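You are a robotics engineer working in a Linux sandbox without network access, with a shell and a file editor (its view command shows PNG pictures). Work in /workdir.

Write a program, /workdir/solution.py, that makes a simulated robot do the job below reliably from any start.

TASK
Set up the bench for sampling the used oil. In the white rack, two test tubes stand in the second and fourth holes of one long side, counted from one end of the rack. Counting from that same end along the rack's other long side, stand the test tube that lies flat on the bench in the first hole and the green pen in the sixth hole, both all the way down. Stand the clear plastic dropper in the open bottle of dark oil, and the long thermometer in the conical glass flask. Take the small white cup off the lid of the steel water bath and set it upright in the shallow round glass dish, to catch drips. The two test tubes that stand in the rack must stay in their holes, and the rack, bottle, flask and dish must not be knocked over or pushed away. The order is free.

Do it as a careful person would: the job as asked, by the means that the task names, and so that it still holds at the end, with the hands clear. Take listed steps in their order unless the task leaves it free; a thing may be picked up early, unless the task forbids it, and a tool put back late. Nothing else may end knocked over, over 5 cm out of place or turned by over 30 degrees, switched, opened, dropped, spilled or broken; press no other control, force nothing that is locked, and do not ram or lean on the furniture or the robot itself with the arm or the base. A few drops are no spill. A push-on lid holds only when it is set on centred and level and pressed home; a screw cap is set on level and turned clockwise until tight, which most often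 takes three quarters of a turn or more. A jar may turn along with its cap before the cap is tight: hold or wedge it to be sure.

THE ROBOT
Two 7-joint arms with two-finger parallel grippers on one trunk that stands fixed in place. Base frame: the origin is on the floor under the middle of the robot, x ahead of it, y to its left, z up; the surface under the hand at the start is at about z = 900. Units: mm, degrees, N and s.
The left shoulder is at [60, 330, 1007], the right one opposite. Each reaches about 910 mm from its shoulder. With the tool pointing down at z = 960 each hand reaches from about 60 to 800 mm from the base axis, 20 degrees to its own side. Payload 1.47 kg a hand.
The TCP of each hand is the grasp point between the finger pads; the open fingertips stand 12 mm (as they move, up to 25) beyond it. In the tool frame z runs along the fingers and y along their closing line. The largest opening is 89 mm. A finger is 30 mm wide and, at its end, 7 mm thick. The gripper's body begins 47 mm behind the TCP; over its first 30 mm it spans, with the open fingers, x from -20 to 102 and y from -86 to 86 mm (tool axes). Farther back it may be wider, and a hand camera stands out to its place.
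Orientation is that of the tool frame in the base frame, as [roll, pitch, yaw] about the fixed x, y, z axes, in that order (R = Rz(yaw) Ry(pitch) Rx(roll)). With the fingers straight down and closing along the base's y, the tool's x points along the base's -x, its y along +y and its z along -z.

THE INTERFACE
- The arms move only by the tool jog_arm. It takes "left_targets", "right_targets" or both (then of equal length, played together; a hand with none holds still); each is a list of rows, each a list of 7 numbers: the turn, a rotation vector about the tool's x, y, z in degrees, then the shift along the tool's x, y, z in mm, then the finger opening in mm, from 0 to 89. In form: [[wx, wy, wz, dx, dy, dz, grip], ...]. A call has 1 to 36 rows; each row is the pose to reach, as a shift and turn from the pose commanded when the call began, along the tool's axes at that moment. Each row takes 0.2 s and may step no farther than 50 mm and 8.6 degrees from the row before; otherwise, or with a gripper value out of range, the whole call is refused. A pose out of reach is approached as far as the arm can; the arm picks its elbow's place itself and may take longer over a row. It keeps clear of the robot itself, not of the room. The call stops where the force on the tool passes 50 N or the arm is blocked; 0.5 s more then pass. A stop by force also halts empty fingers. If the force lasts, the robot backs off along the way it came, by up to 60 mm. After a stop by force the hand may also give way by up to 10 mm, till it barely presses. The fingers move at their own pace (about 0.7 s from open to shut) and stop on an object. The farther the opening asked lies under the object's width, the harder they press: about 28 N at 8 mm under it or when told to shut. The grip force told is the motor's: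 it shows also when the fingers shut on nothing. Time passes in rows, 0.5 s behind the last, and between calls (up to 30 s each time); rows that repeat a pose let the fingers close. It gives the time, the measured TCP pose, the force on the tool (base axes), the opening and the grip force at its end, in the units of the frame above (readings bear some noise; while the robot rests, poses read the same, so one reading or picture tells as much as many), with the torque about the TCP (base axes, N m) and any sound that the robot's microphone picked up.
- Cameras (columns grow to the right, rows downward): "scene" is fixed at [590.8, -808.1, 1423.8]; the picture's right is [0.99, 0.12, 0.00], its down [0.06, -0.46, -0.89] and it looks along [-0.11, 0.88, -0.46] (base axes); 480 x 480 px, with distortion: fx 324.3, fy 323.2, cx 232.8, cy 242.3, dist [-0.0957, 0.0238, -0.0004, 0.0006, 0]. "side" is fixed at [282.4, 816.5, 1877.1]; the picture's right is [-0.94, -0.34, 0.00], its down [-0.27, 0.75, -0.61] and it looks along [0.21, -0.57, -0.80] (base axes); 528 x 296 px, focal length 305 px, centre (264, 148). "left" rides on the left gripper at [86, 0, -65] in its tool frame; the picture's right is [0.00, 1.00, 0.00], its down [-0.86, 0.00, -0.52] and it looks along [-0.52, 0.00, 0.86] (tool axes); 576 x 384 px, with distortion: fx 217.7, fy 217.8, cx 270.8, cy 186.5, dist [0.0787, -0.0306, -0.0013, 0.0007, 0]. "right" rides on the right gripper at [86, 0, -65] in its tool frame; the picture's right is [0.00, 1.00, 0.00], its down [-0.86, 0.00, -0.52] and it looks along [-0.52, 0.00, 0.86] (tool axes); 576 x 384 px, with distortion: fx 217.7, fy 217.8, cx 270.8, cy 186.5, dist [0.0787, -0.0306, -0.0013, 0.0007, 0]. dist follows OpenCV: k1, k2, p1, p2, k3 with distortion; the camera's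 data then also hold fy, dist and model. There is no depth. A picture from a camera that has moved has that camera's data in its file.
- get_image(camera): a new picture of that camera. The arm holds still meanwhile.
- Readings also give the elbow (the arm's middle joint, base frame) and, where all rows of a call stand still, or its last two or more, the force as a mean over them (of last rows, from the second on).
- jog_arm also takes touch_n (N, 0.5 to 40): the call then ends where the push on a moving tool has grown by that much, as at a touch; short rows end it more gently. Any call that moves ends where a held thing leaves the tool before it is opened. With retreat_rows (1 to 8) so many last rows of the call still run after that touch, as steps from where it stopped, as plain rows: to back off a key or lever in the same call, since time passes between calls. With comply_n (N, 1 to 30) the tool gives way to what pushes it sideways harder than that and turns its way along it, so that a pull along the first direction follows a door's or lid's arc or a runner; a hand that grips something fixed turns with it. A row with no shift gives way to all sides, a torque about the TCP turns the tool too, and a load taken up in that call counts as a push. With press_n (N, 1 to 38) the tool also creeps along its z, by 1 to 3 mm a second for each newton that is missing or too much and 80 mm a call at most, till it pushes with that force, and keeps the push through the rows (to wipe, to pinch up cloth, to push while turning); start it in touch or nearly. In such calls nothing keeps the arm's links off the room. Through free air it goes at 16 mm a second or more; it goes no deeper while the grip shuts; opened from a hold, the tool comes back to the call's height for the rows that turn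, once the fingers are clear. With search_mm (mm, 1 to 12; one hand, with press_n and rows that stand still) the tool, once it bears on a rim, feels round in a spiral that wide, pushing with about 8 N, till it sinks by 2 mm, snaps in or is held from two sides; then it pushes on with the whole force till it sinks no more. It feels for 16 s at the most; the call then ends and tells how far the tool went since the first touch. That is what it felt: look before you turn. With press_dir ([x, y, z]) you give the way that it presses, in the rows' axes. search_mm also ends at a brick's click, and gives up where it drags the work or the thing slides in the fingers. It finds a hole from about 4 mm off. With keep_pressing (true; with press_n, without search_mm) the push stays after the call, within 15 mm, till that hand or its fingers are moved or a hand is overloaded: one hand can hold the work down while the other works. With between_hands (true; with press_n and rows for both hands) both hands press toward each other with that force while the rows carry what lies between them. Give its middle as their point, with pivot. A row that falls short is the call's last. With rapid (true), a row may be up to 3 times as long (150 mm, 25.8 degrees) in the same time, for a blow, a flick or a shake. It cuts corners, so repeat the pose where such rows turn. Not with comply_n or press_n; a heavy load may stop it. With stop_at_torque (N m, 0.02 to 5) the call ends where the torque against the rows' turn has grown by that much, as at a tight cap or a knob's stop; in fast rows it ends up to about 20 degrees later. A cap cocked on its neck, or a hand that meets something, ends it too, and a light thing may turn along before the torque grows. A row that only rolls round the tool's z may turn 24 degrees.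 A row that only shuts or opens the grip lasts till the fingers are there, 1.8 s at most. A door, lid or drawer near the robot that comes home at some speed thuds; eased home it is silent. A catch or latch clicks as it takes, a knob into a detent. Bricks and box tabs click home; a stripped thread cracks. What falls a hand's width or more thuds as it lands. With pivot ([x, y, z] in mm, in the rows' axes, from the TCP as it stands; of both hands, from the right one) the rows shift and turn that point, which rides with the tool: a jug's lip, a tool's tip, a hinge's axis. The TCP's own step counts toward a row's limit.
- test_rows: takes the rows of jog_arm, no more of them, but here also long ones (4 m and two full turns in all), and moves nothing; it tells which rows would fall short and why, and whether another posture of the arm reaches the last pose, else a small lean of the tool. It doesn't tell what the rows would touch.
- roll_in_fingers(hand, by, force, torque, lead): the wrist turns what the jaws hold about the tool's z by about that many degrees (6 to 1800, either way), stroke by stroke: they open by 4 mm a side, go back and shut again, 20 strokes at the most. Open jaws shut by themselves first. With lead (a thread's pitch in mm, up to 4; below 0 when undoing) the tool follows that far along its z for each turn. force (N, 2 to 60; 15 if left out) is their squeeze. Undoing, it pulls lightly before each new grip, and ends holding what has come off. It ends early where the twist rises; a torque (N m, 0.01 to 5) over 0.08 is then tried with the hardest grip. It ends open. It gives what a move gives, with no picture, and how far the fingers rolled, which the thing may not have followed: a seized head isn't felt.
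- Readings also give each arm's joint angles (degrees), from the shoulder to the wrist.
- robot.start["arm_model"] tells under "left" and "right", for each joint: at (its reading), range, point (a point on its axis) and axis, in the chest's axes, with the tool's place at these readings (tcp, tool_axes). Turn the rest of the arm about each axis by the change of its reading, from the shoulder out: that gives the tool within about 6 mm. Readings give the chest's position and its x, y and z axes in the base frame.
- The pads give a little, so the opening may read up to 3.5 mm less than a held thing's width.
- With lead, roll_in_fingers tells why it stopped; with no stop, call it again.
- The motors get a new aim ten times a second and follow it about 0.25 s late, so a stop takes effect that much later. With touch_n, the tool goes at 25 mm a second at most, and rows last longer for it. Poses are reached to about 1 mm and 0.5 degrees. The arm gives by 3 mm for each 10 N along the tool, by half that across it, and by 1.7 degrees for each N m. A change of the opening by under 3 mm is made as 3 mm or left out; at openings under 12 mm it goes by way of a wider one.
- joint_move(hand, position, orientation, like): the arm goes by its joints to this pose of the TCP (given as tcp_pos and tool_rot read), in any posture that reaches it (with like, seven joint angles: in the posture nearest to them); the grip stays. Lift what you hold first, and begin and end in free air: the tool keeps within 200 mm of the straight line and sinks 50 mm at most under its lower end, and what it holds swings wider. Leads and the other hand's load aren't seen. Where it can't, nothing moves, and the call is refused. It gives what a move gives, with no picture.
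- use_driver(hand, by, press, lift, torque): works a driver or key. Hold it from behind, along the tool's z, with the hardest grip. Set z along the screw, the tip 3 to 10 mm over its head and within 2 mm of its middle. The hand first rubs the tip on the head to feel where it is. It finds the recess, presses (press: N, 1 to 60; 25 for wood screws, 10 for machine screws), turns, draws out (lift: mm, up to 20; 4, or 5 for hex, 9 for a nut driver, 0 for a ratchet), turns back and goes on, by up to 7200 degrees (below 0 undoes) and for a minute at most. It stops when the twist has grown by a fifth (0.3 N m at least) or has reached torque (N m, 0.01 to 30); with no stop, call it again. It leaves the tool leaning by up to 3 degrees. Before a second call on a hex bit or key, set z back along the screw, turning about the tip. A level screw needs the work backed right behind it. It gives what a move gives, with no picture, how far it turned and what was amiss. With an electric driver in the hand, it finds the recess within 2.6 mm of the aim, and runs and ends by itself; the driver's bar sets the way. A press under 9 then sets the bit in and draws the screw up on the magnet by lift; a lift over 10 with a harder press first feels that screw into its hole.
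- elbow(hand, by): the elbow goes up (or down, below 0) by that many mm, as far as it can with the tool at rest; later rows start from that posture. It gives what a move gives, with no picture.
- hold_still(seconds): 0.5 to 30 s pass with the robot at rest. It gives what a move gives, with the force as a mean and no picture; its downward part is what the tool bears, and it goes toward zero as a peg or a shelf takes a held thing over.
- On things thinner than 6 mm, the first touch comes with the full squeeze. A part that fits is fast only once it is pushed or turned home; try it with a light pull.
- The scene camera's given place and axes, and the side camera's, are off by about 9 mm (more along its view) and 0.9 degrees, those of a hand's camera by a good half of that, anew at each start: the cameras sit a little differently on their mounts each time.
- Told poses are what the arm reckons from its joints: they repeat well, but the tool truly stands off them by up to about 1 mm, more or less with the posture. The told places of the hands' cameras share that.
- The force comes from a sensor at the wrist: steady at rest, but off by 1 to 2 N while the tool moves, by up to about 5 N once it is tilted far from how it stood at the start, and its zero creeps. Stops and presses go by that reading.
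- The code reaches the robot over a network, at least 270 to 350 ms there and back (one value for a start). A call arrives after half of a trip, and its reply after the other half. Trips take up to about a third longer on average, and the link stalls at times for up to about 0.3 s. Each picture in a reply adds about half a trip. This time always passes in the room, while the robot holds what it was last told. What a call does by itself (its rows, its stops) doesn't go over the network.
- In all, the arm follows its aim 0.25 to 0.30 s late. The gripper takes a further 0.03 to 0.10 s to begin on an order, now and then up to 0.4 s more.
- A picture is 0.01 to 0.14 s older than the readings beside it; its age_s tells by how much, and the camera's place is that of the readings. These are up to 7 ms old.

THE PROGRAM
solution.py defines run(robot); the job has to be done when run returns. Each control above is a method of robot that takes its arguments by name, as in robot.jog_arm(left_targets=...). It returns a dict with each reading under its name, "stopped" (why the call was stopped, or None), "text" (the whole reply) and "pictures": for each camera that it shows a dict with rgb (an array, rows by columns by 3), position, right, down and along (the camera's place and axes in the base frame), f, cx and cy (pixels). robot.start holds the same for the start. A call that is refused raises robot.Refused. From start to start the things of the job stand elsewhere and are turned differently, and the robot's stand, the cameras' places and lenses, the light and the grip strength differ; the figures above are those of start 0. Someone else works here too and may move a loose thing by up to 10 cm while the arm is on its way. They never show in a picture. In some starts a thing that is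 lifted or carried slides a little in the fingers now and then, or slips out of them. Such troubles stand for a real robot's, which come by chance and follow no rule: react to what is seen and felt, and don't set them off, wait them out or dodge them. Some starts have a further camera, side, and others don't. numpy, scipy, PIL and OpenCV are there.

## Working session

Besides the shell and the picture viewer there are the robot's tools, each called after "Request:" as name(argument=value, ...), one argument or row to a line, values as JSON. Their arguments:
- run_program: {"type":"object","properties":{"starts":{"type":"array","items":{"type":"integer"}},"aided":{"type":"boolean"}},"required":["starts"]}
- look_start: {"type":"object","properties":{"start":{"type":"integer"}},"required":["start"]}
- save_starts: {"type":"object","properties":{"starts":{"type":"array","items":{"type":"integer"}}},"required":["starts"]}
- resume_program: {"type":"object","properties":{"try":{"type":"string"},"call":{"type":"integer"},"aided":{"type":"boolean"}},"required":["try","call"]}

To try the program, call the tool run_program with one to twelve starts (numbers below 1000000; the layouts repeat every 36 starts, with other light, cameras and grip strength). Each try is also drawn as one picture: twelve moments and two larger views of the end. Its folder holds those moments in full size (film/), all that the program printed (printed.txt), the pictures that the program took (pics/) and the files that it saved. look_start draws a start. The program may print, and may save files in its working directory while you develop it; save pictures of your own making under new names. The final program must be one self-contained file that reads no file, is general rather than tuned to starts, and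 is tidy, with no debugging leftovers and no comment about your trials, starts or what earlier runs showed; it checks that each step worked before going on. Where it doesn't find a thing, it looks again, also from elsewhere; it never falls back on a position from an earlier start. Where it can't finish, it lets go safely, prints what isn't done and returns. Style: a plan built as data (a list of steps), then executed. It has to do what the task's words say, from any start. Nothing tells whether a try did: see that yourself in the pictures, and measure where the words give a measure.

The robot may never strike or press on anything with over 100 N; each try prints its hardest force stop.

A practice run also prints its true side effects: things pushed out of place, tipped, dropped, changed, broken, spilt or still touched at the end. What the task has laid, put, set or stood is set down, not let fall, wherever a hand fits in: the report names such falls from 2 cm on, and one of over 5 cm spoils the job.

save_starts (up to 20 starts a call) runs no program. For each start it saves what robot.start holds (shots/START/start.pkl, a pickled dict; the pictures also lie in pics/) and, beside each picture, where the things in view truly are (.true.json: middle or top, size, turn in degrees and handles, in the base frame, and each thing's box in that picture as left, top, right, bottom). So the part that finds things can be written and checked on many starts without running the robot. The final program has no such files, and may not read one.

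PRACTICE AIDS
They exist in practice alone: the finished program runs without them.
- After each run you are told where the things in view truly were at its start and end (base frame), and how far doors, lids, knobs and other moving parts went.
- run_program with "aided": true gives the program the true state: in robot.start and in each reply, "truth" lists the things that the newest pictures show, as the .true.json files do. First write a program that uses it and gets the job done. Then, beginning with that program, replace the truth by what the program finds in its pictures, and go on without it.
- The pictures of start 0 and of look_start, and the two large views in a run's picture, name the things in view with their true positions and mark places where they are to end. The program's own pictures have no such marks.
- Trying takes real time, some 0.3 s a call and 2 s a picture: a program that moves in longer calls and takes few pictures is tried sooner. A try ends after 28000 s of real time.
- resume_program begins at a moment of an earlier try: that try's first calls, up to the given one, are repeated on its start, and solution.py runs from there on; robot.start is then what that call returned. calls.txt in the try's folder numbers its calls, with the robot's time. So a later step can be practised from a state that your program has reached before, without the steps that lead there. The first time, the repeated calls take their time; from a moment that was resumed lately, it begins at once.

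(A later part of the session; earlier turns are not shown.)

```bash
cd /workdir; cat parts/p0_head.py parts/p1_kin.py parts/p2_space.py
```

```text
import warnings
from contextlib import suppress
from copy import copy
from dataclasses import dataclass
from functools import lru_cache
from itertools import product

import cv2
import numpy as np
from scipy import ndimage
from scipy.optimize import least_squares
from scipy.spatial.transform import Rotation

# ---------------------------------------------------------------- geometry and kinematics

UP = np.array([0.0, 0.0, 1.0])
HANDS = ('left', 'right')
OTHER = {'left': 'right', 'right': 'left'}
SHOULDER = {'left': np.array([60.0, 330.0, 1007.0]), 'right': np.array([60.0, -330.0, 1007.0])}
LINKS = ((0, 0, 0), (-90, 0, 0), (90, 0, 293), (90, 52.5, 0), (90, 77.5, 342.5), (90, 0, 0), (-90, 76, 97))
FLANGE_TO_TCP = 149.8
JOINT_SIGN = {'left': np.array([-1, 1, -1, -1, -1, 1, -1.0]), 'right': np.array([1, 1, 1, -1, 1, 1, 1.0])}
JOINT_ZERO = np.array([0, 0, 0, 180, 0, 0, 0.0])
JOINT_LOW = np.array([-175, -116, -175, 24, -175, -95, -175.0])
JOINT_HIGH = np.array([175, 118, 175, 165, 175, 178, 175.0])


def unit(v):
    v = np.asarray(v, float)
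    return v / np.maximum(np.linalg.norm(v, axis=-1, keepdims=True), 1e-12)


def heading(degrees):
    a = np.radians(degrees)
    return np.stack([np.cos(a), np.sin(a), np.zeros_like(a)], -1)


def bearing(v):
    return float(np.degrees(np.arctan2(v[1], v[0])))


def wrap(degrees):
    return (np.asarray(degrees) + 180.0) % 360.0 - 180.0


def turn(axis, degrees):
    return Rotation.from_rotvec(unit(axis) * np.radians(degrees)).as_matrix()


def pose(rotation, position):
    m = np.eye(4)
    m[:3, :3], m[:3, 3] = rotation, position
    return m


def tool_axes(x, z):
    return np.stack([x, np.cross(z, x), z], 1)


def shifted(m, by):
    return pose(m[:3, :3], m[:3, 3] + by)


def apply(m, points):
    return np.asarray(points, float) @ m[:3, :3].T + m[:3, 3]


def pose_gap(a, b):
    """Distance and angle between two poses."""
    angle = Rotation.from_matrix(a[:3, :3].T @ b[:3, :3]).magnitude()
    return float(np.linalg.norm(a[:3, 3] - b[:3, 3])), float(np.degrees(angle))


def link_matrix(index, theta):
    alpha, a, d = LINKS[index]
    ca, sa = np.cos(np.radians(alpha)), np.sin(np.radians(alpha))
    c, s = np.cos(theta), np.sin(theta)
    m = np.zeros(np.shape(theta) + (4, 4))
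    m[..., 0, 0], m[..., 0, 1], m[..., 0, 3] = c, -s, a
    m[..., 1, 0], m[..., 1, 1], m[..., 1, 2], m[..., 1, 3] = s * ca, c * ca, -sa, -sa * d
    m[..., 2, 0], m[..., 2, 1], m[..., 2, 2], m[..., 2, 3] = s * sa, c * sa, ca, ca * d
    m[..., 3, 3] = 1.0
    return m


def link_frames(hand, joints):
    """Frames of the seven links and of the tool, for joint readings of shape (..., 7)."""
    theta = np.radians(np.asarray(joints, float) * JOINT_SIGN[hand] + JOINT_ZERO)
    m = pose(np.eye(3), SHOULDER[hand])
    frames = []
    for i in range(7):
        m = m @ link_matrix(i, theta[..., i])
        frames.append(m)
    frames.append(m @ pose(np.eye(3), [0, 0, FLANGE_TO_TCP]))
    return np.stack(frames, -3)


def postures(hand, tool, step=4.0):
    """All postures that put the tool at this pose, sampled along the last joint."""
    t7 = np.radians(np.arange(-174.0, 174.1, step))
    f6 = tool @ pose(np.eye(3), [0, 0, -FLANGE_TO_TCP]) @ np.linalg.inv(link_matrix(6, t7))
    u6 = np.einsum('nji,nj->ni', f6[:, :3, :3], SHOULDER[hand] - f6[:, :3, 3])
    upper, fore = np.array([-52.5, -293.0]), np.array([77.5, -342.5])
    lu, lf = np.linalg.norm(upper), np.linalg.norm(fore)
    cosine = (lu ** 2 + lf ** 2 - (u6 ** 2).sum(1)) / (2 * lu * lf)
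    start = np.arctan2(upper[1], upper[0])
    t4 = np.arccos(np.clip(cosine, -1, 1)) + start - np.arctan2(fore[1], fore[0])
    ax, az = lu * np.cos(start - t4) - fore[0], fore[1] - lu * np.sin(start - t4)
    sine = az / np.maximum(np.hypot(u6[:, 0], u6[:, 1]), 1e-9)
    ok = (np.abs(cosine) < 1) & (np.abs(sine) < 1)
    if not ok.any():
        return np.zeros((0, 7))
    t7, f6, u6, t4, ax, sine = (x[ok] for x in (t7, f6, u6, t4, ax, sine))
    found = []
    for branch in (np.arcsin(sine), np.pi - np.arcsin(sine)):
        t6 = branch - np.arctan2(u6[:, 1], u6[:, 0])
        t5 = np.arctan2(0 * ax, ax) - np.arctan2(-u6[:, 2], np.cos(t6) * u6[:, 0] - np.sin(t6) * u6[:, 1])
        r = f6[:, :3, :3] @ (link_matrix(3, t4) @ link_matrix(4, t5) @ link_matrix(5, t6))[:, :3, :3].swapaxes(1, 2)
        t1, t3 = np.arctan2(r[:, 1, 2], r[:, 0, 2]), np.arctan2(r[:, 2, 1], -r[:, 2, 0])
        t2 = np.arccos(np.clip(r[:, 2, 2], -1, 1))
        found.append(np.stack([t1, t2, t3, t4, t5, t6, t7], 1))
        found.append(np.stack([t1 + np.pi, -t2, t3 + np.pi, t4, t5, t6, t7], 1))
    joints = wrap((np.degrees(np.concatenate(found)) - JOINT_ZERO) * JOINT_SIGN[hand])
    return joints[joint_margin(joints) > 0]


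def joint_margin(joints):
    return np.minimum(joints - JOINT_LOW, JOINT_HIGH - joints).min(-1)


def follow(hand, joints, tools):
    """Least-motion tracking of tool poses from postures (n, 7): gives (n, poses, 7) and who kept up."""
    q = np.array(joints, float)
    track, ok = [], np.ones(len(q), bool)
    for tool in tools:
        for _ in range(4):
            f = link_frames(hand, q)
            tcp = f[:, 7, :3, 3]
            spin = Rotation.from_matrix(tool[:3, :3] @ f[:, 7, :3, :3].swapaxes(1, 2)).as_rotvec()
            miss = np.concatenate([tool[:3, 3] - tcp, 300 * spin], 1)
            axes = f[:, :7, :3, 2] * JOINT_SIGN[hand][:, None]
            jac = np.concatenate([np.cross(axes, tcp[:, None] - f[:, :7, :3, 3]), 300 * axes], 2)
            gain = np.linalg.solve(jac.swapaxes(1, 2) @ jac + 25 * np.eye(6), miss[..., None])
            q = q + np.clip(np.degrees(jac @ gain)[..., 0], -12, 12)
        ok &= (np.linalg.norm(miss, axis=1) < 1.0) & (joint_margin(q) > 0)
        track.append(q)
    return np.stack(track, 1), ok


def between(a, b, mm=25.0, degrees=6.0):
    """Poses on the straight way from a (left out) to b."""
    distance, angle = pose_gap(a, b)
    n = max(1, int(np.ceil(max(distance / mm, angle / degrees))))
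    spin = Rotation.from_matrix(a[:3, :3].T @ b[:3, :3]).as_rotvec()
    return [pose(a[:3, :3] @ Rotation.from_rotvec(spin * k / n).as_matrix(),
                 a[:3, 3] + (b[:3, 3] - a[:3, 3]) * k / n) for k in range(1, n + 1)]


def along(corners, mm=25.0, degrees=6.0):
    """Poses on the straight ways from corner to corner, the first one included."""
    return [corners[0]] + [p for a, b in zip(corners, corners[1:]) for p in between(a, b, mm, degrees)]
# ---------------------------------------------------------------- what the arms must keep clear of

def beads(a, b, radius, end_radius=None, spacing=0.6):
    """Spheres (x, y, z, r) strung from a to b."""
    end_radius = radius if end_radius is None else end_radius
    n = 1 + int(np.ceil(np.linalg.norm(np.subtract(b, a)) / (spacing * min(radius, end_radius))))
    return np.linspace([*a, radius], [*b, end_radius], n)


ARM_SPHERES = (
    (0, beads((0, 0, -260), (0, 0, 0), 58, spacing=1.0)),
    (1, np.concatenate([beads((0, 0, 0), (0, 0, 80), 54), beads((0, 0, 80), (0, -120, 65), 54),
                        beads((0, -130, 0), (0, -200, 0), 50)])),
    (2, beads((0, 0, -80), (52, 0, 0), 52)),
    (3, np.concatenate([beads((0, 0, 0), (0, 0, 85), 50), beads((0, 0, 85), (77, -80, 80), 48),
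                        beads((77, -100, 0), (77, -200, 0), 45)])),
    (4, np.concatenate([beads((0, 0, -130), (0, 50, -50), 42), beads((0, 50, -50), (0, 50, 0), 43)])),
    (5, np.concatenate([beads((0, 0, 0), (76, -15, 0), 45), beads((76, -15, 0), (76, 85, 0), 41),
                        [[45, 35, 0, 40]]])),
)
LINK_SPHERES = {'right': ARM_SPHERES,
                'left': tuple((i, s * ([1, 1, -1, 1] if i % 2 else [1, -1, 1, 1])) for i, s in ARM_SPHERES)}


def fingertip(opening):
    """How far the fingertips stand beyond the TCP."""
    return 25.3 - 13.1 * (abs(opening - 20.0) / 69.0) ** 2.2


BODY_SPHERES = np.concatenate([
    beads((0, -29, -68), (0, 29, -68), 24), beads((0, -23, -95), (0, 23, -95), 31),
    beads((0, -15, -125), (0, 15, -125), 38), beads((40, 0, -130), (90, 0, -90), 11, spacing=1.5),
    [[95, 0, -82, 26], [-43, 0, -100, 27], [0, 45, -160, 15], [0, -45, -160, 15]]])


@lru_cache(maxsize=None)
def hand_spheres(opening):
    """The gripper with its camera and fingers, in the tool frame."""
    parts = [BODY_SPHERES]
    half, tip = opening / 2, fingertip(opening)
    for side in (-1, 1):
        parts += [beads((-11, side * (half + 3.5), tip - 4), (11, side * (half + 3.5), tip - 4), 4, spacing=2)]
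        parts += [beads((x, side * (half + 7), tip - 17), (x, side * (half + 8), tip - 48), 8, spacing=1.4)
                  for x in (-7, 7)]
        parts += [beads((0, side * (half + 15), tip - 56), (0, side * (48 + 0.55 * half), -50), 15, spacing=1.2),
                  [[0, side * (42 + 0.3 * half), -66, 16]]]
    return np.concatenate(parts)


def arm_spheres(hand, joints):
    """Spheres of the arm's links for postures (n, 7), shape (n, m, 4), and the tool poses."""
    frames = link_frames(hand, joints)
    return np.concatenate([placed(frames[:, i], s) for i, s in LINK_SPHERES[hand]], 1), frames[:, 7]


def placed(frames, spheres):
    """Spheres carried by frames (n, 4, 4)."""
    out = np.empty((len(frames), len(spheres), 4))
    out[..., :3] = spheres[:, :3] @ frames[:, :3, :3].swapaxes(1, 2) + frames[:, None, :3, 3]
    out[..., 3] = spheres[:, 3]
    return out


class Box:
    def __init__(self, frame, low, high):
        self.inverse = np.linalg.inv(frame)
        self.middle, self.half = np.add(high, low) / 2, np.subtract(high, low) / 2

    def distance(self, points):
        d = np.abs(apply(self.inverse, points) - self.middle) - self.half
        return np.linalg.norm(np.maximum(d, 0), axis=-1) + np.minimum(d.max(-1), 0)


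class Capsule:
    def __init__(self, a, b, radius):
        self.a, self.span, self.radius = np.array(a, float), np.subtract(b, a), radius

    def distance(self, points):
        d = points - self.a
        t = np.clip(d @ self.span / max(self.span @ self.span, 1e-9), 0, 1)
        return np.linalg.norm(d - t[..., None] * self.span, axis=-1) - self.radius


class Column:
    """An upright cylinder."""

    def __init__(self, centre, radius, top):
        self.centre, self.radius, self.top = np.array(centre[:2], float), radius, top

    def distance(self, points):
        side = np.linalg.norm(points[..., :2] - self.centre, axis=-1) - self.radius
        above = points[..., 2] - self.top
        return np.hypot(np.maximum(side, 0), np.maximum(above, 0)) + np.minimum(np.maximum(side, above), 0)


def gap(spheres, solids):
    """Least distance from each set of spheres (..., m, 4) to the solids."""
    least = np.full(spheres.shape[:-2], 1e3)
    points = np.ascontiguousarray(spheres[..., :3])
    for solid in solids:
        least = np.minimum(least, (solid.distance(points) - spheres[..., 3]).min(-1))
    return least


def mutual_gap(a, b):
    """Least distance between sets of spheres (n, i, 4) and (n, j, 4) or (j, 4)."""
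    pa, pb = a[..., :3], b[..., :3]
    square = (pa ** 2).sum(-1)[..., :, None] + (pb ** 2).sum(-1)[..., None, :] - 2 * pa @ pb.swapaxes(-1, -2)
    return (np.sqrt(np.maximum(square, 0)) - a[..., :, None, 3] - b[..., None, :, 3]).min((-1, -2))


TRUNK = [Box(np.eye(4), (-140, -440, 0), (170, 440, 745)), Capsule((-60, 0, 740), (-60, 0, 1480), 40),
         Box(np.eye(4), (-130, -110, 1430), (30, 110, 1560)), Box(np.eye(4), (-600, -900, 0), (-245, 900, 1800))]
NEAR_SHOULDER = sum(len(s) for i, s in ARM_SPHERES if i <= 2)
BEYOND_ELBOW = sum(len(s) for i, s in ARM_SPHERES if i <= 3)
BASE_COLUMN = len(ARM_SPHERES[0][1])
JOINT_SWEEP = np.array([12, 12, 8, 9, 4, 5, 2.5])  # about how many mm the hand moves for a degree of each joint
EASY_POSTURE = np.array([25, 5, 0, 85, 0, 50, 0])
EASY_RANGE = np.array([75, 55, 70, 70, 100, 100, 150])
LINK_ROOM = 18.0
ROUTE_ROOM = 32.0


class Space:
    """The room as one arm meets it, with a given opening and load."""

    def __init__(self, hand, solids, other_arm, opening, load=None):
        self.hand, self.solids, self.other_arm = hand, list(solids) + TRUNK, other_arm
        self.tool = hand_spheres(opening)
        if load is not None:
            self.tool = np.concatenate([self.tool, load])

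    def tool_gap(self, tools):
        return gap(placed(np.reshape(tools, (-1, 4, 4)), self.tool), self.solids)

    def link_gap(self, joints):
        links, tools = arm_spheres(self.hand, np.reshape(joints, (-1, 7)))
        tool = placed(tools, self.tool)
        moving = links[:, BASE_COLUMN:]
        own = mutual_gap(np.concatenate([links[:, BEYOND_ELBOW:], tool], 1), links[:, :NEAR_SHOULDER])
        own = np.minimum(own, mutual_gap(tool, links[:, NEAR_SHOULDER:BEYOND_ELBOW]))
        other = mutual_gap(np.concatenate([moving, tool], 1), self.other_arm)
        return np.minimum(gap(moving, self.solids), np.minimum(own + 10, other - 15))

    def gap(self, joints):
        joints = np.reshape(joints, (-1, 7))
        return np.minimum(self.link_gap(joints), self.tool_gap(link_frames(self.hand, joints)[:, 7]))

    def route(self, start, goal, rng, wary_of=()):
        """Postures to pass on the way to the goal (grown from both ends, then shortened), or None.

        It keeps clear of all that is known, and out of the solids in wary_of as far as its ends allow."""
        ends = np.array([start, goal])

        def room(joints):
            links, tools = arm_spheres(self.hand, joints)
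            whole = np.concatenate([links[:, NEAR_SHOULDER:], placed(tools, self.tool)], 1)
            return np.stack([self.gap(joints), gap(whole, wary_of) + ROUTE_ROOM], 1)

        end_room = room(ends) - [4, 12]

        def free(a, b):
            way = np.linspace(a, b, 2 + int(sweep(b - a) / 30))
            for part in (way[2::6], way):
                needed = np.minimum((end_room + 0.06 * sweep(part[:, None] - ends)[..., None]).min(1), ROUTE_ROOM)
                if len(part) and (room(part) < needed).any():
                    return False
            return True

        def grow(tree, aim, longest):
            nodes, parents = tree
            near = int(np.argmin(sweep(np.array(nodes) - aim)))
            step = aim - nodes[near]
            new = nodes[near] + step * min(1.0, longest / max(sweep(step), 1e-6))
            if not free(nodes[near], new):
                return None
            nodes.append(new)
            parents.append(near)
            return new

        def branch(tree):
            nodes, parents = tree
            chain, i = [], len(nodes) - 1
            while i >= 0:
                chain.append(nodes[i])
                i = parents[i]
            return chain

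        def shorten(way):
            for _ in range(3):
                way = [p for a, b in zip(way, way[1:]) for p in (a, (a + b) / 2)] + [way[-1]]
                short, i = [way[0]], 0
                while i < len(way) - 1:
                    i = next((j for j in range(len(way) - 1, i + 1, -1) if free(way[i], way[j])), i + 1)
                    short.append(way[i])
                way = short
            return way

        if free(start, goal):
            return [goal]
        trees = [([start], [-1]), ([goal], [-1])]
        for k in range(300 if wary_of else 1200):
            slack = 35 + k / 8
            aim = rng.uniform(np.maximum(ends.min(0) - slack, JOINT_LOW + 6), np.minimum(ends.max(0) + slack, JOINT_HIGH - 6))
            new = grow(trees[k % 2], aim, rng.uniform(200, 700))
            if new is not None and grow(trees[1 - k % 2], new, 1e9) is not None:
                return shorten(branch(trees[0])[::-1] + branch(trees[1])[1:])[1:]
        return None

    def best_posture(self, now, ways, shunned=()):
        """Of ways (cost, corners, ...) the cheapest that the arm can track: (cost, first posture, way), or None."""
        best = None
        for way in sorted(ways, key=lambda w: w[0]):
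            if best is not None and way[0] + 8 > best[0]:
                break
            corners = way[1]
            q = postures(self.hand, corners[0], 7.0)
            q = q[joint_margin(q) > 4]
            for bad in shunned:
                q = q[np.abs(q - bad).max(1) > 20]
            if not len(q):
                continue
            cost = way[0] + posture_cost(q, now)
            keep = np.argsort(cost)[:40]
            q, cost = q[keep], cost[keep]
            room, margin = self.link_gap(q), joint_margin(q)
            keep = np.argsort(cost + tightness(room, margin))[:14]
            keep = keep[room[keep] > LINK_ROOM]
            if not len(keep) or (best is not None and (cost + tightness(room, margin))[keep].min() > best[0]):
                continue
            q, cost, room, margin = q[keep], cost[keep], room[keep], margin[keep]
            if len(corners) > 1:
                track, ok = follow(self.hand, q, along(corners, 40.0, 10.0)[1:])
                room = np.minimum(room, self.link_gap(track).reshape(len(q), -1).min(1))
                margin = np.where(ok, np.minimum(margin, joint_margin(track).min(1)), -1.0)
            cost = np.where((room > LINK_ROOM) & (margin > 3), cost + tightness(room, margin), np.inf)
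            if np.isfinite(cost.min()) and (best is None or cost.min() < best[0]):
                best = float(cost.min()), q[cost.argmin()], way
        return best


def sweep(change):
    """Roughly how far the hand moves for a change of the joints."""
    return (np.abs(change) * JOINT_SWEEP).sum(-1)


def posture_cost(joints, now):
    """Grows with the way from the present posture and with how contorted the arm is."""
    contortion = np.maximum(np.abs(joints - EASY_POSTURE) - EASY_RANGE, 0).sum(-1)
    wrist_bent_back = np.maximum(10 - joints[..., 5], 0)
    return sweep(joints - now) / 200 + contortion / 12 + wrist_bent_back / 4


def tightness(room, margin):
    return 0.4 * np.maximum(65 - room, 0) + 0.6 * np.maximum(22 - margin, 0)
```

```bash
cd /workdir; cat parts/p5_things.py parts/p6_ways.py
```

```text
# ---------------------------------------------------------------- the furniture and the things

# The fixed furniture, in the frame of the bench (x away from its front edge, y to the left), which is found at each start.
BENCH_EDGE = 319.0
BATH = ((455, 297, 900), (920, 720, 1187))
FURNITURE_BOXES = {
    'bench': [((BENCH_EDGE - 9, -760, 780), (1300, 1600, 900))],
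    'bath': [BATH],
    'centrifuge': [((575, -690, 900), (900, -395, 1082))],
    'others': [((690, 330, 1187), (890, 510, 1370)),
               ((900, -800, 1430), (1300, 1600, 1520)), ((1100, -800, 900), (1300, 1600, 1450)),
               ((310, 770, 900), (570, 945, 1005)), ((630, 775, 900), (900, 960, 1700)),
               ((310, 1080, 900), (1200, 1600, 1700))],
}
FURNITURE_RODS = (
    ((547, 653, 1187), (547, 652, 1214), 5), ((547, 652, 1214), (547, 641, 1223), 5), ((547, 641, 1223), (547, 502, 1223), 5),
    ((547, 502, 1223), (547, 498, 1187), 6),
    ((556, 752, 1288), (600, 754, 1288), 16), ((604, 754, 1280), (608, 754, 1560), 17),
    ((604, 760, 1275), (625, 830, 1160), 22), ((603, 758, 1102), (680, 840, 1110), 12),
    ((608, 754, 1410), (600, 1200, 1480), 25),
    ((705, 453, 1307), (655, 361, 1302), 14), ((655, 361, 1302), (700, 340, 1187), 16),
    ((740, 330, 1310), (860, 190, 1050), 25), ((860, 190, 1050), (960, 100, 1050), 25),
    ((960, 100, 1050), (1060, 20, 1250), 25),
)
LID_Z = 1187.0


def on_lid(point):
    return point[2] > LID_Z - 20


def furniture(bench):
    """The furniture's solids by name, for the bench's frame."""
    solids = {name: [Box(bench, *box) for box in boxes] for name, boxes in FURNITURE_BOXES.items()}
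    solids['others'] += [Capsule(*apply(bench, [a, b]), radius) for a, b, radius in FURNITURE_RODS]
    return solids


@dataclass(frozen=True)
class RodKind:
    length: float
    radius: float       # where it is gripped
    height: float       # of its axis, as it lies
    grips: tuple        # places to grip, measured from the end that goes down; the best first
    pitches: tuple      # how far the hand may lean toward the upper end as it grips
    back: float         # how far the hand draws back after letting go


RODS = {
    'test tube': RodKind(150.0, 8.0, 8.2, (122, 110), (0, 15, 30, -12, 45, 58), 45.0),
    'pen': RodKind(142.0, 6.0, 5.0, (114, 104), (0, 12, 25, -10, 45, 58), 45.0),
    'dropper': RodKind(155.0, 6.5, 6.5, (137,), (0, 12, 25, -10, 45), 55.0),
    'thermometer': RodKind(300.0, 5.5, 5.4, (195, 175, 220, 255), (0, 12, -10, 24), 100.0),
}


@dataclass(frozen=True)
class VesselKind:
    rim_z: float
    rim_radius: float
    floor_z: float
    outline: tuple      # (radius, top) of the columns that hold it


VESSELS = {
    'bottle': VesselKind(1033.0, 15.0, 903.5, ((32, 1010), (19, 1033))),
    'flask': VesselKind(1045.0, 17.0, 903.5, ((43, 940), (34, 975), (24, 1005), (19, 1045))),
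    'dish': VesselKind(914.0, 43.5, 904.5, ((44, 914),)),
}
CUP_HEIGHT, CUP_RADIUS = 21.0, 15.0
TUBE_TOP = 1054.0
RACK_FLOOR = 904.0

GOAL_HOLE = {'test tube': 1, 'pen': 6}
MOUTH_STEP = {'rack': 6.0, 'bottle': 9.0, 'flask': 9.0}  # about the play that a rod has in each mouth
SEARCH_ORDER = ('pen', 'thermometer', 'dropper', 'test tube')  # the plainest first


@dataclass
class Rod:
    """A rod's place: the end that goes down, and the direction from there to the other end."""
    foot: np.ndarray
    axis: np.ndarray

    def at(self, distance):
        return self.foot + np.multiply.outer(distance, self.axis)

    def moved(self, frame):
        return Rod(apply(frame, self.foot), frame[:3, :3] @ self.axis)

    def reversed(self, length):
        return Rod(self.at(length), -self.axis)

    def turned(self, grip, degrees):
        """A held rod, turned about the fingers' closing line where it is gripped."""
        axis = turn([0, 1, 0], degrees) @ self.axis
        return Rod(self.at(grip) - grip * axis, axis)


def rod_spheres(name, rod):
    return beads(rod.foot, rod.at(RODS[name].length), RODS[name].radius + 3, spacing=1.5)


@dataclass
class Rack:
    """The rack's frame at the level of its holes, and which of them hold the standing tubes."""
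    frame: np.ndarray
    side: int

    def hole(self, number, with_tubes):
        return apply(self.frame, [30.0 * (number - 3.5), 16.0 * self.side * (1 if with_tubes else -1), 0])


def middle_of(name, place):
    if name in RODS:
        return place.at(RODS[name].length / 2)
    return place.frame[:3, 3] if name == 'rack' else place


class Bench:
    """What is known of the bench and of where the things on it are."""

    def __init__(self, frame):
        self.reframe(frame)
        self.places = {}            # where each thing is
        self.stood = {}             # what has been put into what
        self.lost = {}              # about where a thing that is missing was last
        self.found_again = set()    # things that a second search found where they were thought to be
        self.unseen = [self.tall_things()]

    def reframe(self, frame):
        self.frame, self.furniture = frame, furniture(frame)

    def local(self, points):
        return apply(np.linalg.inv(self.frame), points)

    def tall_things(self):
        """The room that standing things may take up while their places are not known."""
        return Box(self.frame, (BENCH_EDGE + 90, -480, 880), (1000, 300, TUBE_TOP))

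    def mouth(self, name, into):
        """The middle of the opening that a thing goes into, and the level of the floor under it."""
        if into == 'rack':
            return self.places['rack'].hole(GOAL_HOLE[name], False), RACK_FLOOR
        return np.r_[self.places[into][:2], VESSELS[into].rim_z], VESSELS[into].floor_z

    def solids(self, without=()):
        named = dict(self.furniture, unseen=self.unseen)
        for name, place in self.places.items():
            if name in RODS:
                named[name] = [Capsule(place.foot, place.at(RODS[name].length), RODS[name].radius + 1)]
            elif name in VESSELS:
                named[name] = [Column(place, radius, top) for radius, top in VESSELS[name].outline]
            elif name == 'cup':
                named[name] = [Capsule(place - 10 * UP, place - 9 * UP, CUP_RADIUS + 2)]
            else:
                half = np.array([*RACK_SIZE, 0]) / 2
                named[name] = [Box(place.frame, -half - 74 * UP, half + 2 * UP)]
                named['standing tubes'] = [Column(place.hole(k, True), 13.0, TUBE_TOP) for k in (2, 4)]
        for name, into in self.stood.items():
            if name in RODS and into in self.places:
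                mouth, floor = self.mouth(name, into)
                top = floor + RODS[name].length
                named[name] = [Column(mouth, {'rack': 14.0, 'bottle': 22.0, 'flask': 80.0}[into], top + 2)]
        return [solid for name, solids in named.items() if name not in without for solid in solids]

    def screens(self, names):
        """What a camera cannot see through: the apparatus, and those of the named things that have been found."""
        things = self.solids([n for n in (*self.furniture, *self.places, *self.stood, 'unseen', 'standing tubes') if n not in names])
        return self.furniture['bath'] + self.furniture['centrifuge'] + things

    def screens_for(self, name):
        """What may hide a thing or be taken for it; for a rod, that includes the edge of the bench."""
        edge = [Box(self.frame, (-900, -1500, 890), (BENCH_EDGE + 1, 1500, 912))] if name in RODS else []
        return edge + self.screens([n for n in ('rack', 'bottle', 'dish', 'pen', 'thermometer', 'dropper') if n != name])
# ---------------------------------------------------------------- ways for the hand: (cost, corners, details)

TIP = fingertip(20.0)
FINGER_HALF_WIDTH = 15.0
TIP_ROOM = 0.8
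RIM_ROOM = 3.0  # fingers that open inside a mouth would take the vessel along
HOVER = 165.0
CARRY_Z = 1082.0  # the lowest part of a carried thing stays above this, over all that stands on the bench


def clear_ways(ways, solids, opening, least, ample=25.0, load=None):
    """The ways on which the hand keeps clear of the solids, with a tight pass added to their cost."""
    spheres = hand_spheres(opening) if load is None else np.concatenate([hand_spheres(opening), load])
    kept = []
    for cost, corners, *rest in ways:
        if gap(placed(np.array(corners), spheres), solids).min() > least:
            room = gap(placed(np.array(along(corners, 12.0)), spheres), solids).min()
            if room > least:
                kept.append((cost + 0.8 * max(ample - room, 0.0), corners, *rest))
    return kept


@dataclass(frozen=True)
class Grasp:
    """How a lying rod is taken: where, leaning how far toward its upper end and to its side, and the camera's side."""
    grip: float
    pitch: float = 0.0
    camera_at_foot: bool = False
    roll: float = 0.0

    def opening(self, name):
        return 2 * RODS[name].radius + (12.0 if self.roll else 20.0)

    def tool(self, rod, opening):
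        """The pose at which the fingers, at this opening, stand astride the rod just clear of the bench."""
        flat = unit(rod.axis * [1, 1, 0])
        c, s = np.cos(np.radians(self.pitch)), np.sin(np.radians(self.pitch))
        z, x = -c * UP - s * flat, c * flat - s * UP
        rotation = turn(flat, self.roll) @ tool_axes(-x if self.camera_at_foot else x, z)
        down = turn(flat, self.roll) @ -UP
        tips = rod.at(self.grip)
        lowest = tips[2] - abs(rotation[2, 0]) * FINGER_HALF_WIDTH - abs(rotation[2, 1]) * (opening / 2 + 6)
        return pose(rotation, tips + down * (BENCH_Z + TIP_ROOM - lowest) / down[2] - TIP * rotation[:, 2])

    def held(self, name, rod):
        """The rod in the tool frame, once gripped."""
        return rod.moved(np.linalg.inv(self.tool(rod, 2 * RODS[name].radius + 4)))


def lying(name, middle, direction):
    kind, axis = RODS[name], heading(float(direction))
    return Rod(np.r_[middle[:2], BENCH_Z + kind.height] - axis * kind.length / 2, axis)


def standing_grasps(name):
    """Grasps from which a rod can be stood up, with their costs, the cheapest first."""
    kind = RODS[name]
    grasps = [(2.0 * k + abs(pitch) / 4 + (pitch < 0) * 3, Grasp(grip, pitch, pitch > 35))
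              for k, grip in enumerate(kind.grips) for pitch in kind.pitches]
    if name == 'thermometer':
        grasps += [(6.0 + k, Grasp(grip, 0, True)) for k, grip in enumerate(kind.grips[2:])]
    return sorted(grasps, key=lambda g: g[0])


def shifting_grasps(name):
    """Grasps that serve to lay a rod down elsewhere."""
    kind = RODS[name]
    parts = (0.85, 0.72, 0.5, 0.35, 0.95) if name == 'dropper' else (0.5, 0.3, 0.7, 0.16, 0.84, 0.07, 0.93)
    pitches = (0, 18, -18, 40, -40, 58, -58)
    rolls = {'test tube': (0, 10, -10), 'pen': (0, 6, -6), 'dropper': (0, 7, -7), 'thermometer': (0, 6, -6)}[name]
    grasps = [(3.0 * k ** 0.5 + abs(pitch) / 4 + abs(roll), Grasp(part * kind.length, pitch, side, roll))
              for k, part in enumerate(parts) for pitch in pitches for roll in rolls for side in (False, True)]
    return sorted(grasps, key=lambda g: g[0])


def release_opening(name):
    return 2 * RODS[name].radius + (30.0 if name == 'thermometer' else 11.0)


def grasp_ways(bench, hand, name, rod, grasp):
    """Ways down to a lying rod."""
    opening = grasp.opening(name)
    tool = grasp.tool(rod, opening)
    solids = bench.solids((name, 'bench'))
    if (gap(placed(tool[None], BODY_SPHERES), bench.furniture['bench']) < 8
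            or gap(placed(tool[None], hand_spheres(opening)), solids) < 3):
        return []
    inward = unit((SHOULDER[hand] - tool[:3, 3]) * [1, 1, 0])
    low = shifted(tool, 30 * UP)
    ways = [(cost, [shifted(tool, rise * UP + pull * inward), low, tool], grasp)
            for cost, rise, pull in ((0, HOVER, 0), (2, HOVER, 45), (3, HOVER - 45, 0), (5, HOVER - 45, 60), (8, HOVER, 110))]
    load = rod_spheres(name, grasp.held(name, rod))
    ways = [way for way in ways if gap(placed(np.array(along(way[1][:2])), load), solids).min() > 0]
    return clear_ways(ways, solids, opening, 3.0, 15.0)


def free_spots(bench, name):
    """Places to lay a rod down, well on the bench and clear of all else, with their costs, the cheapest first."""
    kind, solids = RODS[name], bench.solids((name, 'bench'))
    now, yaw = bench.places.get(name), bearing(bench.frame[:3, 0])
    spots = [lying(name, apply(bench.frame, [x, y, 0]), yaw + direction)
             for x, y, direction in product(range(360, 661, 50), range(-420, 421, 60), range(0, 360, 30))]
    lines = np.array([spot.at(np.linspace(0, kind.length, 9)) for spot in spots])
    room = gap(np.concatenate([lines, np.full(lines.shape[:2] + (1,), kind.radius)], 2), solids)
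    inland = bench.local(lines)[..., 0].min(1) - BENCH_EDGE
    cost = 0.1 * np.maximum(70 - room, 0) + 0.15 * np.maximum(90 - inland, 0)
    if now is not None:
        cost += np.linalg.norm(lines[:, 4] - now.at(kind.length / 2), axis=1) / 70
    return [(cost[i], spots[i]) for i in np.argsort(cost) if room[i] > 22 and inland[i] > 35]


def upright(held, azimuth, lean=0.0):
    """The tool's rotation that stands a held rod up, the fingers toward the azimuth, and the rod's direction."""
    ahead = heading(float(azimuth))
    axis = UP * np.cos(np.radians(lean)) - ahead * np.sin(np.radians(lean))
    ahead = unit(ahead - axis * (ahead @ axis))
    fingers = unit(UP - held.axis * held.axis[2])
    return tool_axes(axis, ahead) @ tool_axes(held.axis, fingers).T, axis


def insertion(bench, name, into, held, azimuth, lean):
    """The tool's poses above the mouth, as far down as rod and rim allow, and drawn back.

    Also gives how far the rod is left to fall; below zero, how much lower the fingers could go."""
    mouth, floor = bench.mouth(name, into)
    rotation, axis = upright(held, azimuth, lean)
    above, down = (pose(rotation, mouth + axis * (z - mouth[2]) / axis[2] - rotation @ held.foot)
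                   for z in (CARRY_Z, floor))
    corners = apply(down, [[x, 0, TIP] for x in (-FINGER_HALF_WIDTH, FINGER_HALF_WIDTH)])
    fall = mouth[2] + RIM_ROOM - corners[:, 2].min()
    down = shifted(down, max(fall, 0.0) * axis)
    away = unit(heading(float(azimuth)) * [1, 1, 0] + UP * min(rotation[2, 2], 0.0))
    return above, down, shifted(down, -RODS[name].back * away), fall


def insertion_ways(bench, hand, name, into, held):
    mouth = bench.mouth(name, into)[0]
    straight = bearing(mouth - SHOULDER[hand])
    ways = []
    for lean in (0.0, 10.0) if into == 'flask' else (0.0,):
        for off in (*range(-108, -40, 12), *range(-42, 43, 6), *range(48, 109, 12)):
            above, down, back, fall = insertion(bench, name, into, held, straight + off, lean)
            if fall < 12:
                corners = [above, down, back, shifted(back, 60 * UP)]
                ways.append((abs(off) / 25 + lean / 2 + max(fall, 0.0) / 2, corners, (straight + off, lean)))
    load, solids = rod_spheres(name, held), bench.solids((name,))
    ways = [way for way in ways if gap(placed(way[1][1][None], BODY_SPHERES), solids) > 4
            and gap(placed(way[1][0][None], load), solids) > 10]
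    return clear_ways(ways, bench.solids((name, into)), release_opening(name), 1.0, 20.0)


CUP_OPENING = 44.0


@dataclass(frozen=True)
class CupGrasp:
    """How the cup is taken."""
    tilt: float                             # how far the fingers lean
    from_edge: float = FINGER_HALF_WIDTH    # how far its lip lies from the pads' lower edge
    from_tip: float = 10.0                  # and from their tips
    drift: float = 0.0                      # how far the hand moves ahead for each mm that it rises

    @property
    def firm(self):
        return self.from_edge == FINGER_HALF_WIDTH

    def held(self):
        """The middle of the cup's rim, in the tool frame."""
        return np.array([self.from_edge - FINGER_HALF_WIDTH, 0.0, TIP - self.from_tip])

    def tool(self, rim, azimuth, height=0.0):
        """The pose with the pads at the cup's rim or that high above it, the fingers leaning toward the azimuth."""
        c, s, ahead = np.cos(np.radians(self.tilt)), np.sin(np.radians(self.tilt)), heading(float(azimuth))
        rotation = tool_axes(c * ahead + s * UP, s * ahead - c * UP)
        return pose(rotation, rim + height * (UP + self.drift * ahead) - rotation @ self.held())


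# Grasps by the pads' corners serve where no firm one does: at the end of the reach, or close behind the lid's handle.
CUP_GRASPS = (
    [CupGrasp(tilt) for tilt in (0, 15, 30, -15, 45, -30, 58)],
    [CupGrasp(tilt, 5.0, 7.0) for tilt in (20, 30, 38, 45, 52)]
    + [CupGrasp(tilt, 5.0, 3.0, -0.4) for tilt in (58, 62, 64, 66, 67, 68)],
    [CupGrasp(tilt, 0.0, 6.0, 0.25) for tilt in (15, 20, 25, 30, 35, 40, 46)],
)


def cup_ways(bench, rim, grasp):
    """Ways down to the cup's place."""
    ways, floor = [], ('bath',) if on_lid(rim) else ('bench', 'dish')
    cost = abs(grasp.tilt) / 8 + 8 * (grasp.tilt < 0) + 1.5 * max(grasp.tilt - 60, 0)
    for azimuth in range(0, 360, 15 if grasp.firm else 3):
        down, lifted = grasp.tool(rim, azimuth), grasp.tool(rim, azimuth, 48.0)
        away = shifted(lifted, max(CARRY_Z - rim[2] - 20, 20) * UP - 30 * down[:3, 2])
        ways.append((cost, [away, lifted, down], azimuth))
    ground, cup = bench.furniture[floor[0]], np.array([[*grasp.held(), CUP_RADIUS - 3]])
    ways = [way for way in ways if gap(placed(way[1][2][None], hand_spheres(CUP_OPENING)), ground) > 0]
    least = 3.0 if grasp.firm else -2.5 if grasp.tilt > 60 and on_lid(rim) else 1.0
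    return clear_ways(ways, bench.solids(('cup', *floor)), CUP_OPENING, least, 15.0, cup)


def view_pose(mount, target, distance, azimuth, lean, aside=0.0):
    """The tool's pose for a look at the target toward the azimuth, leaning that far from straight down.

    The target shows a little above the picture's middle, and so many degrees to the side of it."""
    sight = heading(float(azimuth)) * np.sin(np.radians(lean)) - UP * np.cos(np.radians(lean))
    right = heading(azimuth - 90.0)
    axes = np.stack([right, np.cross(sight, right), sight], 1) @ turn([1, 0, 0], -6.0) @ turn([0, 1, 0], aside)
    return pose(axes, target - distance * sight) @ np.linalg.inv(mount.matrix())


def view_ways(bench, mount, hand, target, distance, opening=89.0, load=None, unlike=(), without=(), least_lean=0):
    """Poses for a look at the target, as steep and as near as may be, and not from where the eyes in unlike were."""
    solids = bench.solids()
    screens = bench.solids(without)
    straight = bearing(target - SHOULDER[hand])
    ways = []
    for farther, lean, off, aside in product((0, 50, 120), (0, 15, 30, 45, 58), range(-150, 181, 30),
                                             (0,) if load is None else (-22, 22)):
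        tool = view_pose(mount, target, distance + farther, straight + off, lean, aside)
        eye = apply(tool, mount.matrix()[:3, 3])
        cost = farther / 9 + ((lean - least_lean) / 12) ** 2 + abs(off) / 45 + max(least_lean - lean, 0)
        cost += sum(max(0.0, 28 - 0.2 * np.linalg.norm(eye - other)) for other in unlike)
        ways.append((cost, [tool], eye))
    spheres = hand_spheres(opening) if load is None else np.concatenate([hand_spheres(opening), load])
    room = gap(placed(np.array([way[1][0] for way in ways]), spheres), solids)
    lines = np.linspace(target, [way[2] for way in ways], 14)[2:].swapaxes(0, 1)
    hidden = gap(np.concatenate([lines, np.full(lines.shape[:2] + (1,), 8.0)], 2), screens) < 0
    return [(cost + 0.4 * max(45 - r, 0), *rest) for (cost, *rest), r, h in zip(ways, room, hidden) if r > 22 and not h]


def survey_points(bench):
    """Points all over the free bench, at the level of what lies there and at that of the rims."""
    points = apply(bench.frame, list(product(range(335, 990, 45), range(-540, 640, 45), (905, 1041))))
    room = gap(np.c_[points, np.zeros(len(points))][:, None], bench.screens(()))
    reach = np.min([np.linalg.norm(points - shoulder, axis=1) for shoulder in SHOULDER.values()], 0)
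    behind = (bench.local(points)[:, :2] > [900, 300]).all(1)
    return points[(room > 25) & (reach < 950) & ~behind]


def coverage(view, points, screens):
    return view.worth(points, 3.0) * view.sees(points) * ~view.screened(points, screens)


def survey_ways(bench, view, points):
    """Poses from which a hand's camera, like that of this view, could look over the bench, with what each covers."""
    yaw, solids, screens = bearing(bench.frame[:3, 0]), bench.solids(), bench.screens(())
    tools = np.array([view_pose(view.mount, apply(bench.frame, [x, y, BENCH_Z]), distance, yaw + azimuth, lean)
                      for x, y in product(range(380, 981, 150), range(-380, 521, 150))
                      for distance, lean in ((330, 0), (390, 0), (360, 25), (440, 25), (500, 45))
                      for azimuth in range(0, 360, 45)])
    wrists = tools[:, :3, 3] - 250 * tools[:, :3, 2]
    usable = (np.linalg.norm(wrists - SHOULDER[view.hand], axis=1) < 700) & (gap(placed(tools, hand_spheres(89.0)), solids) > 35)
    imagined = copy(view)
    ways = []
    for imagined.tool in tools[usable]:
        ways.append((imagined.tool, coverage(imagined, points, screens)))
    return ways
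```

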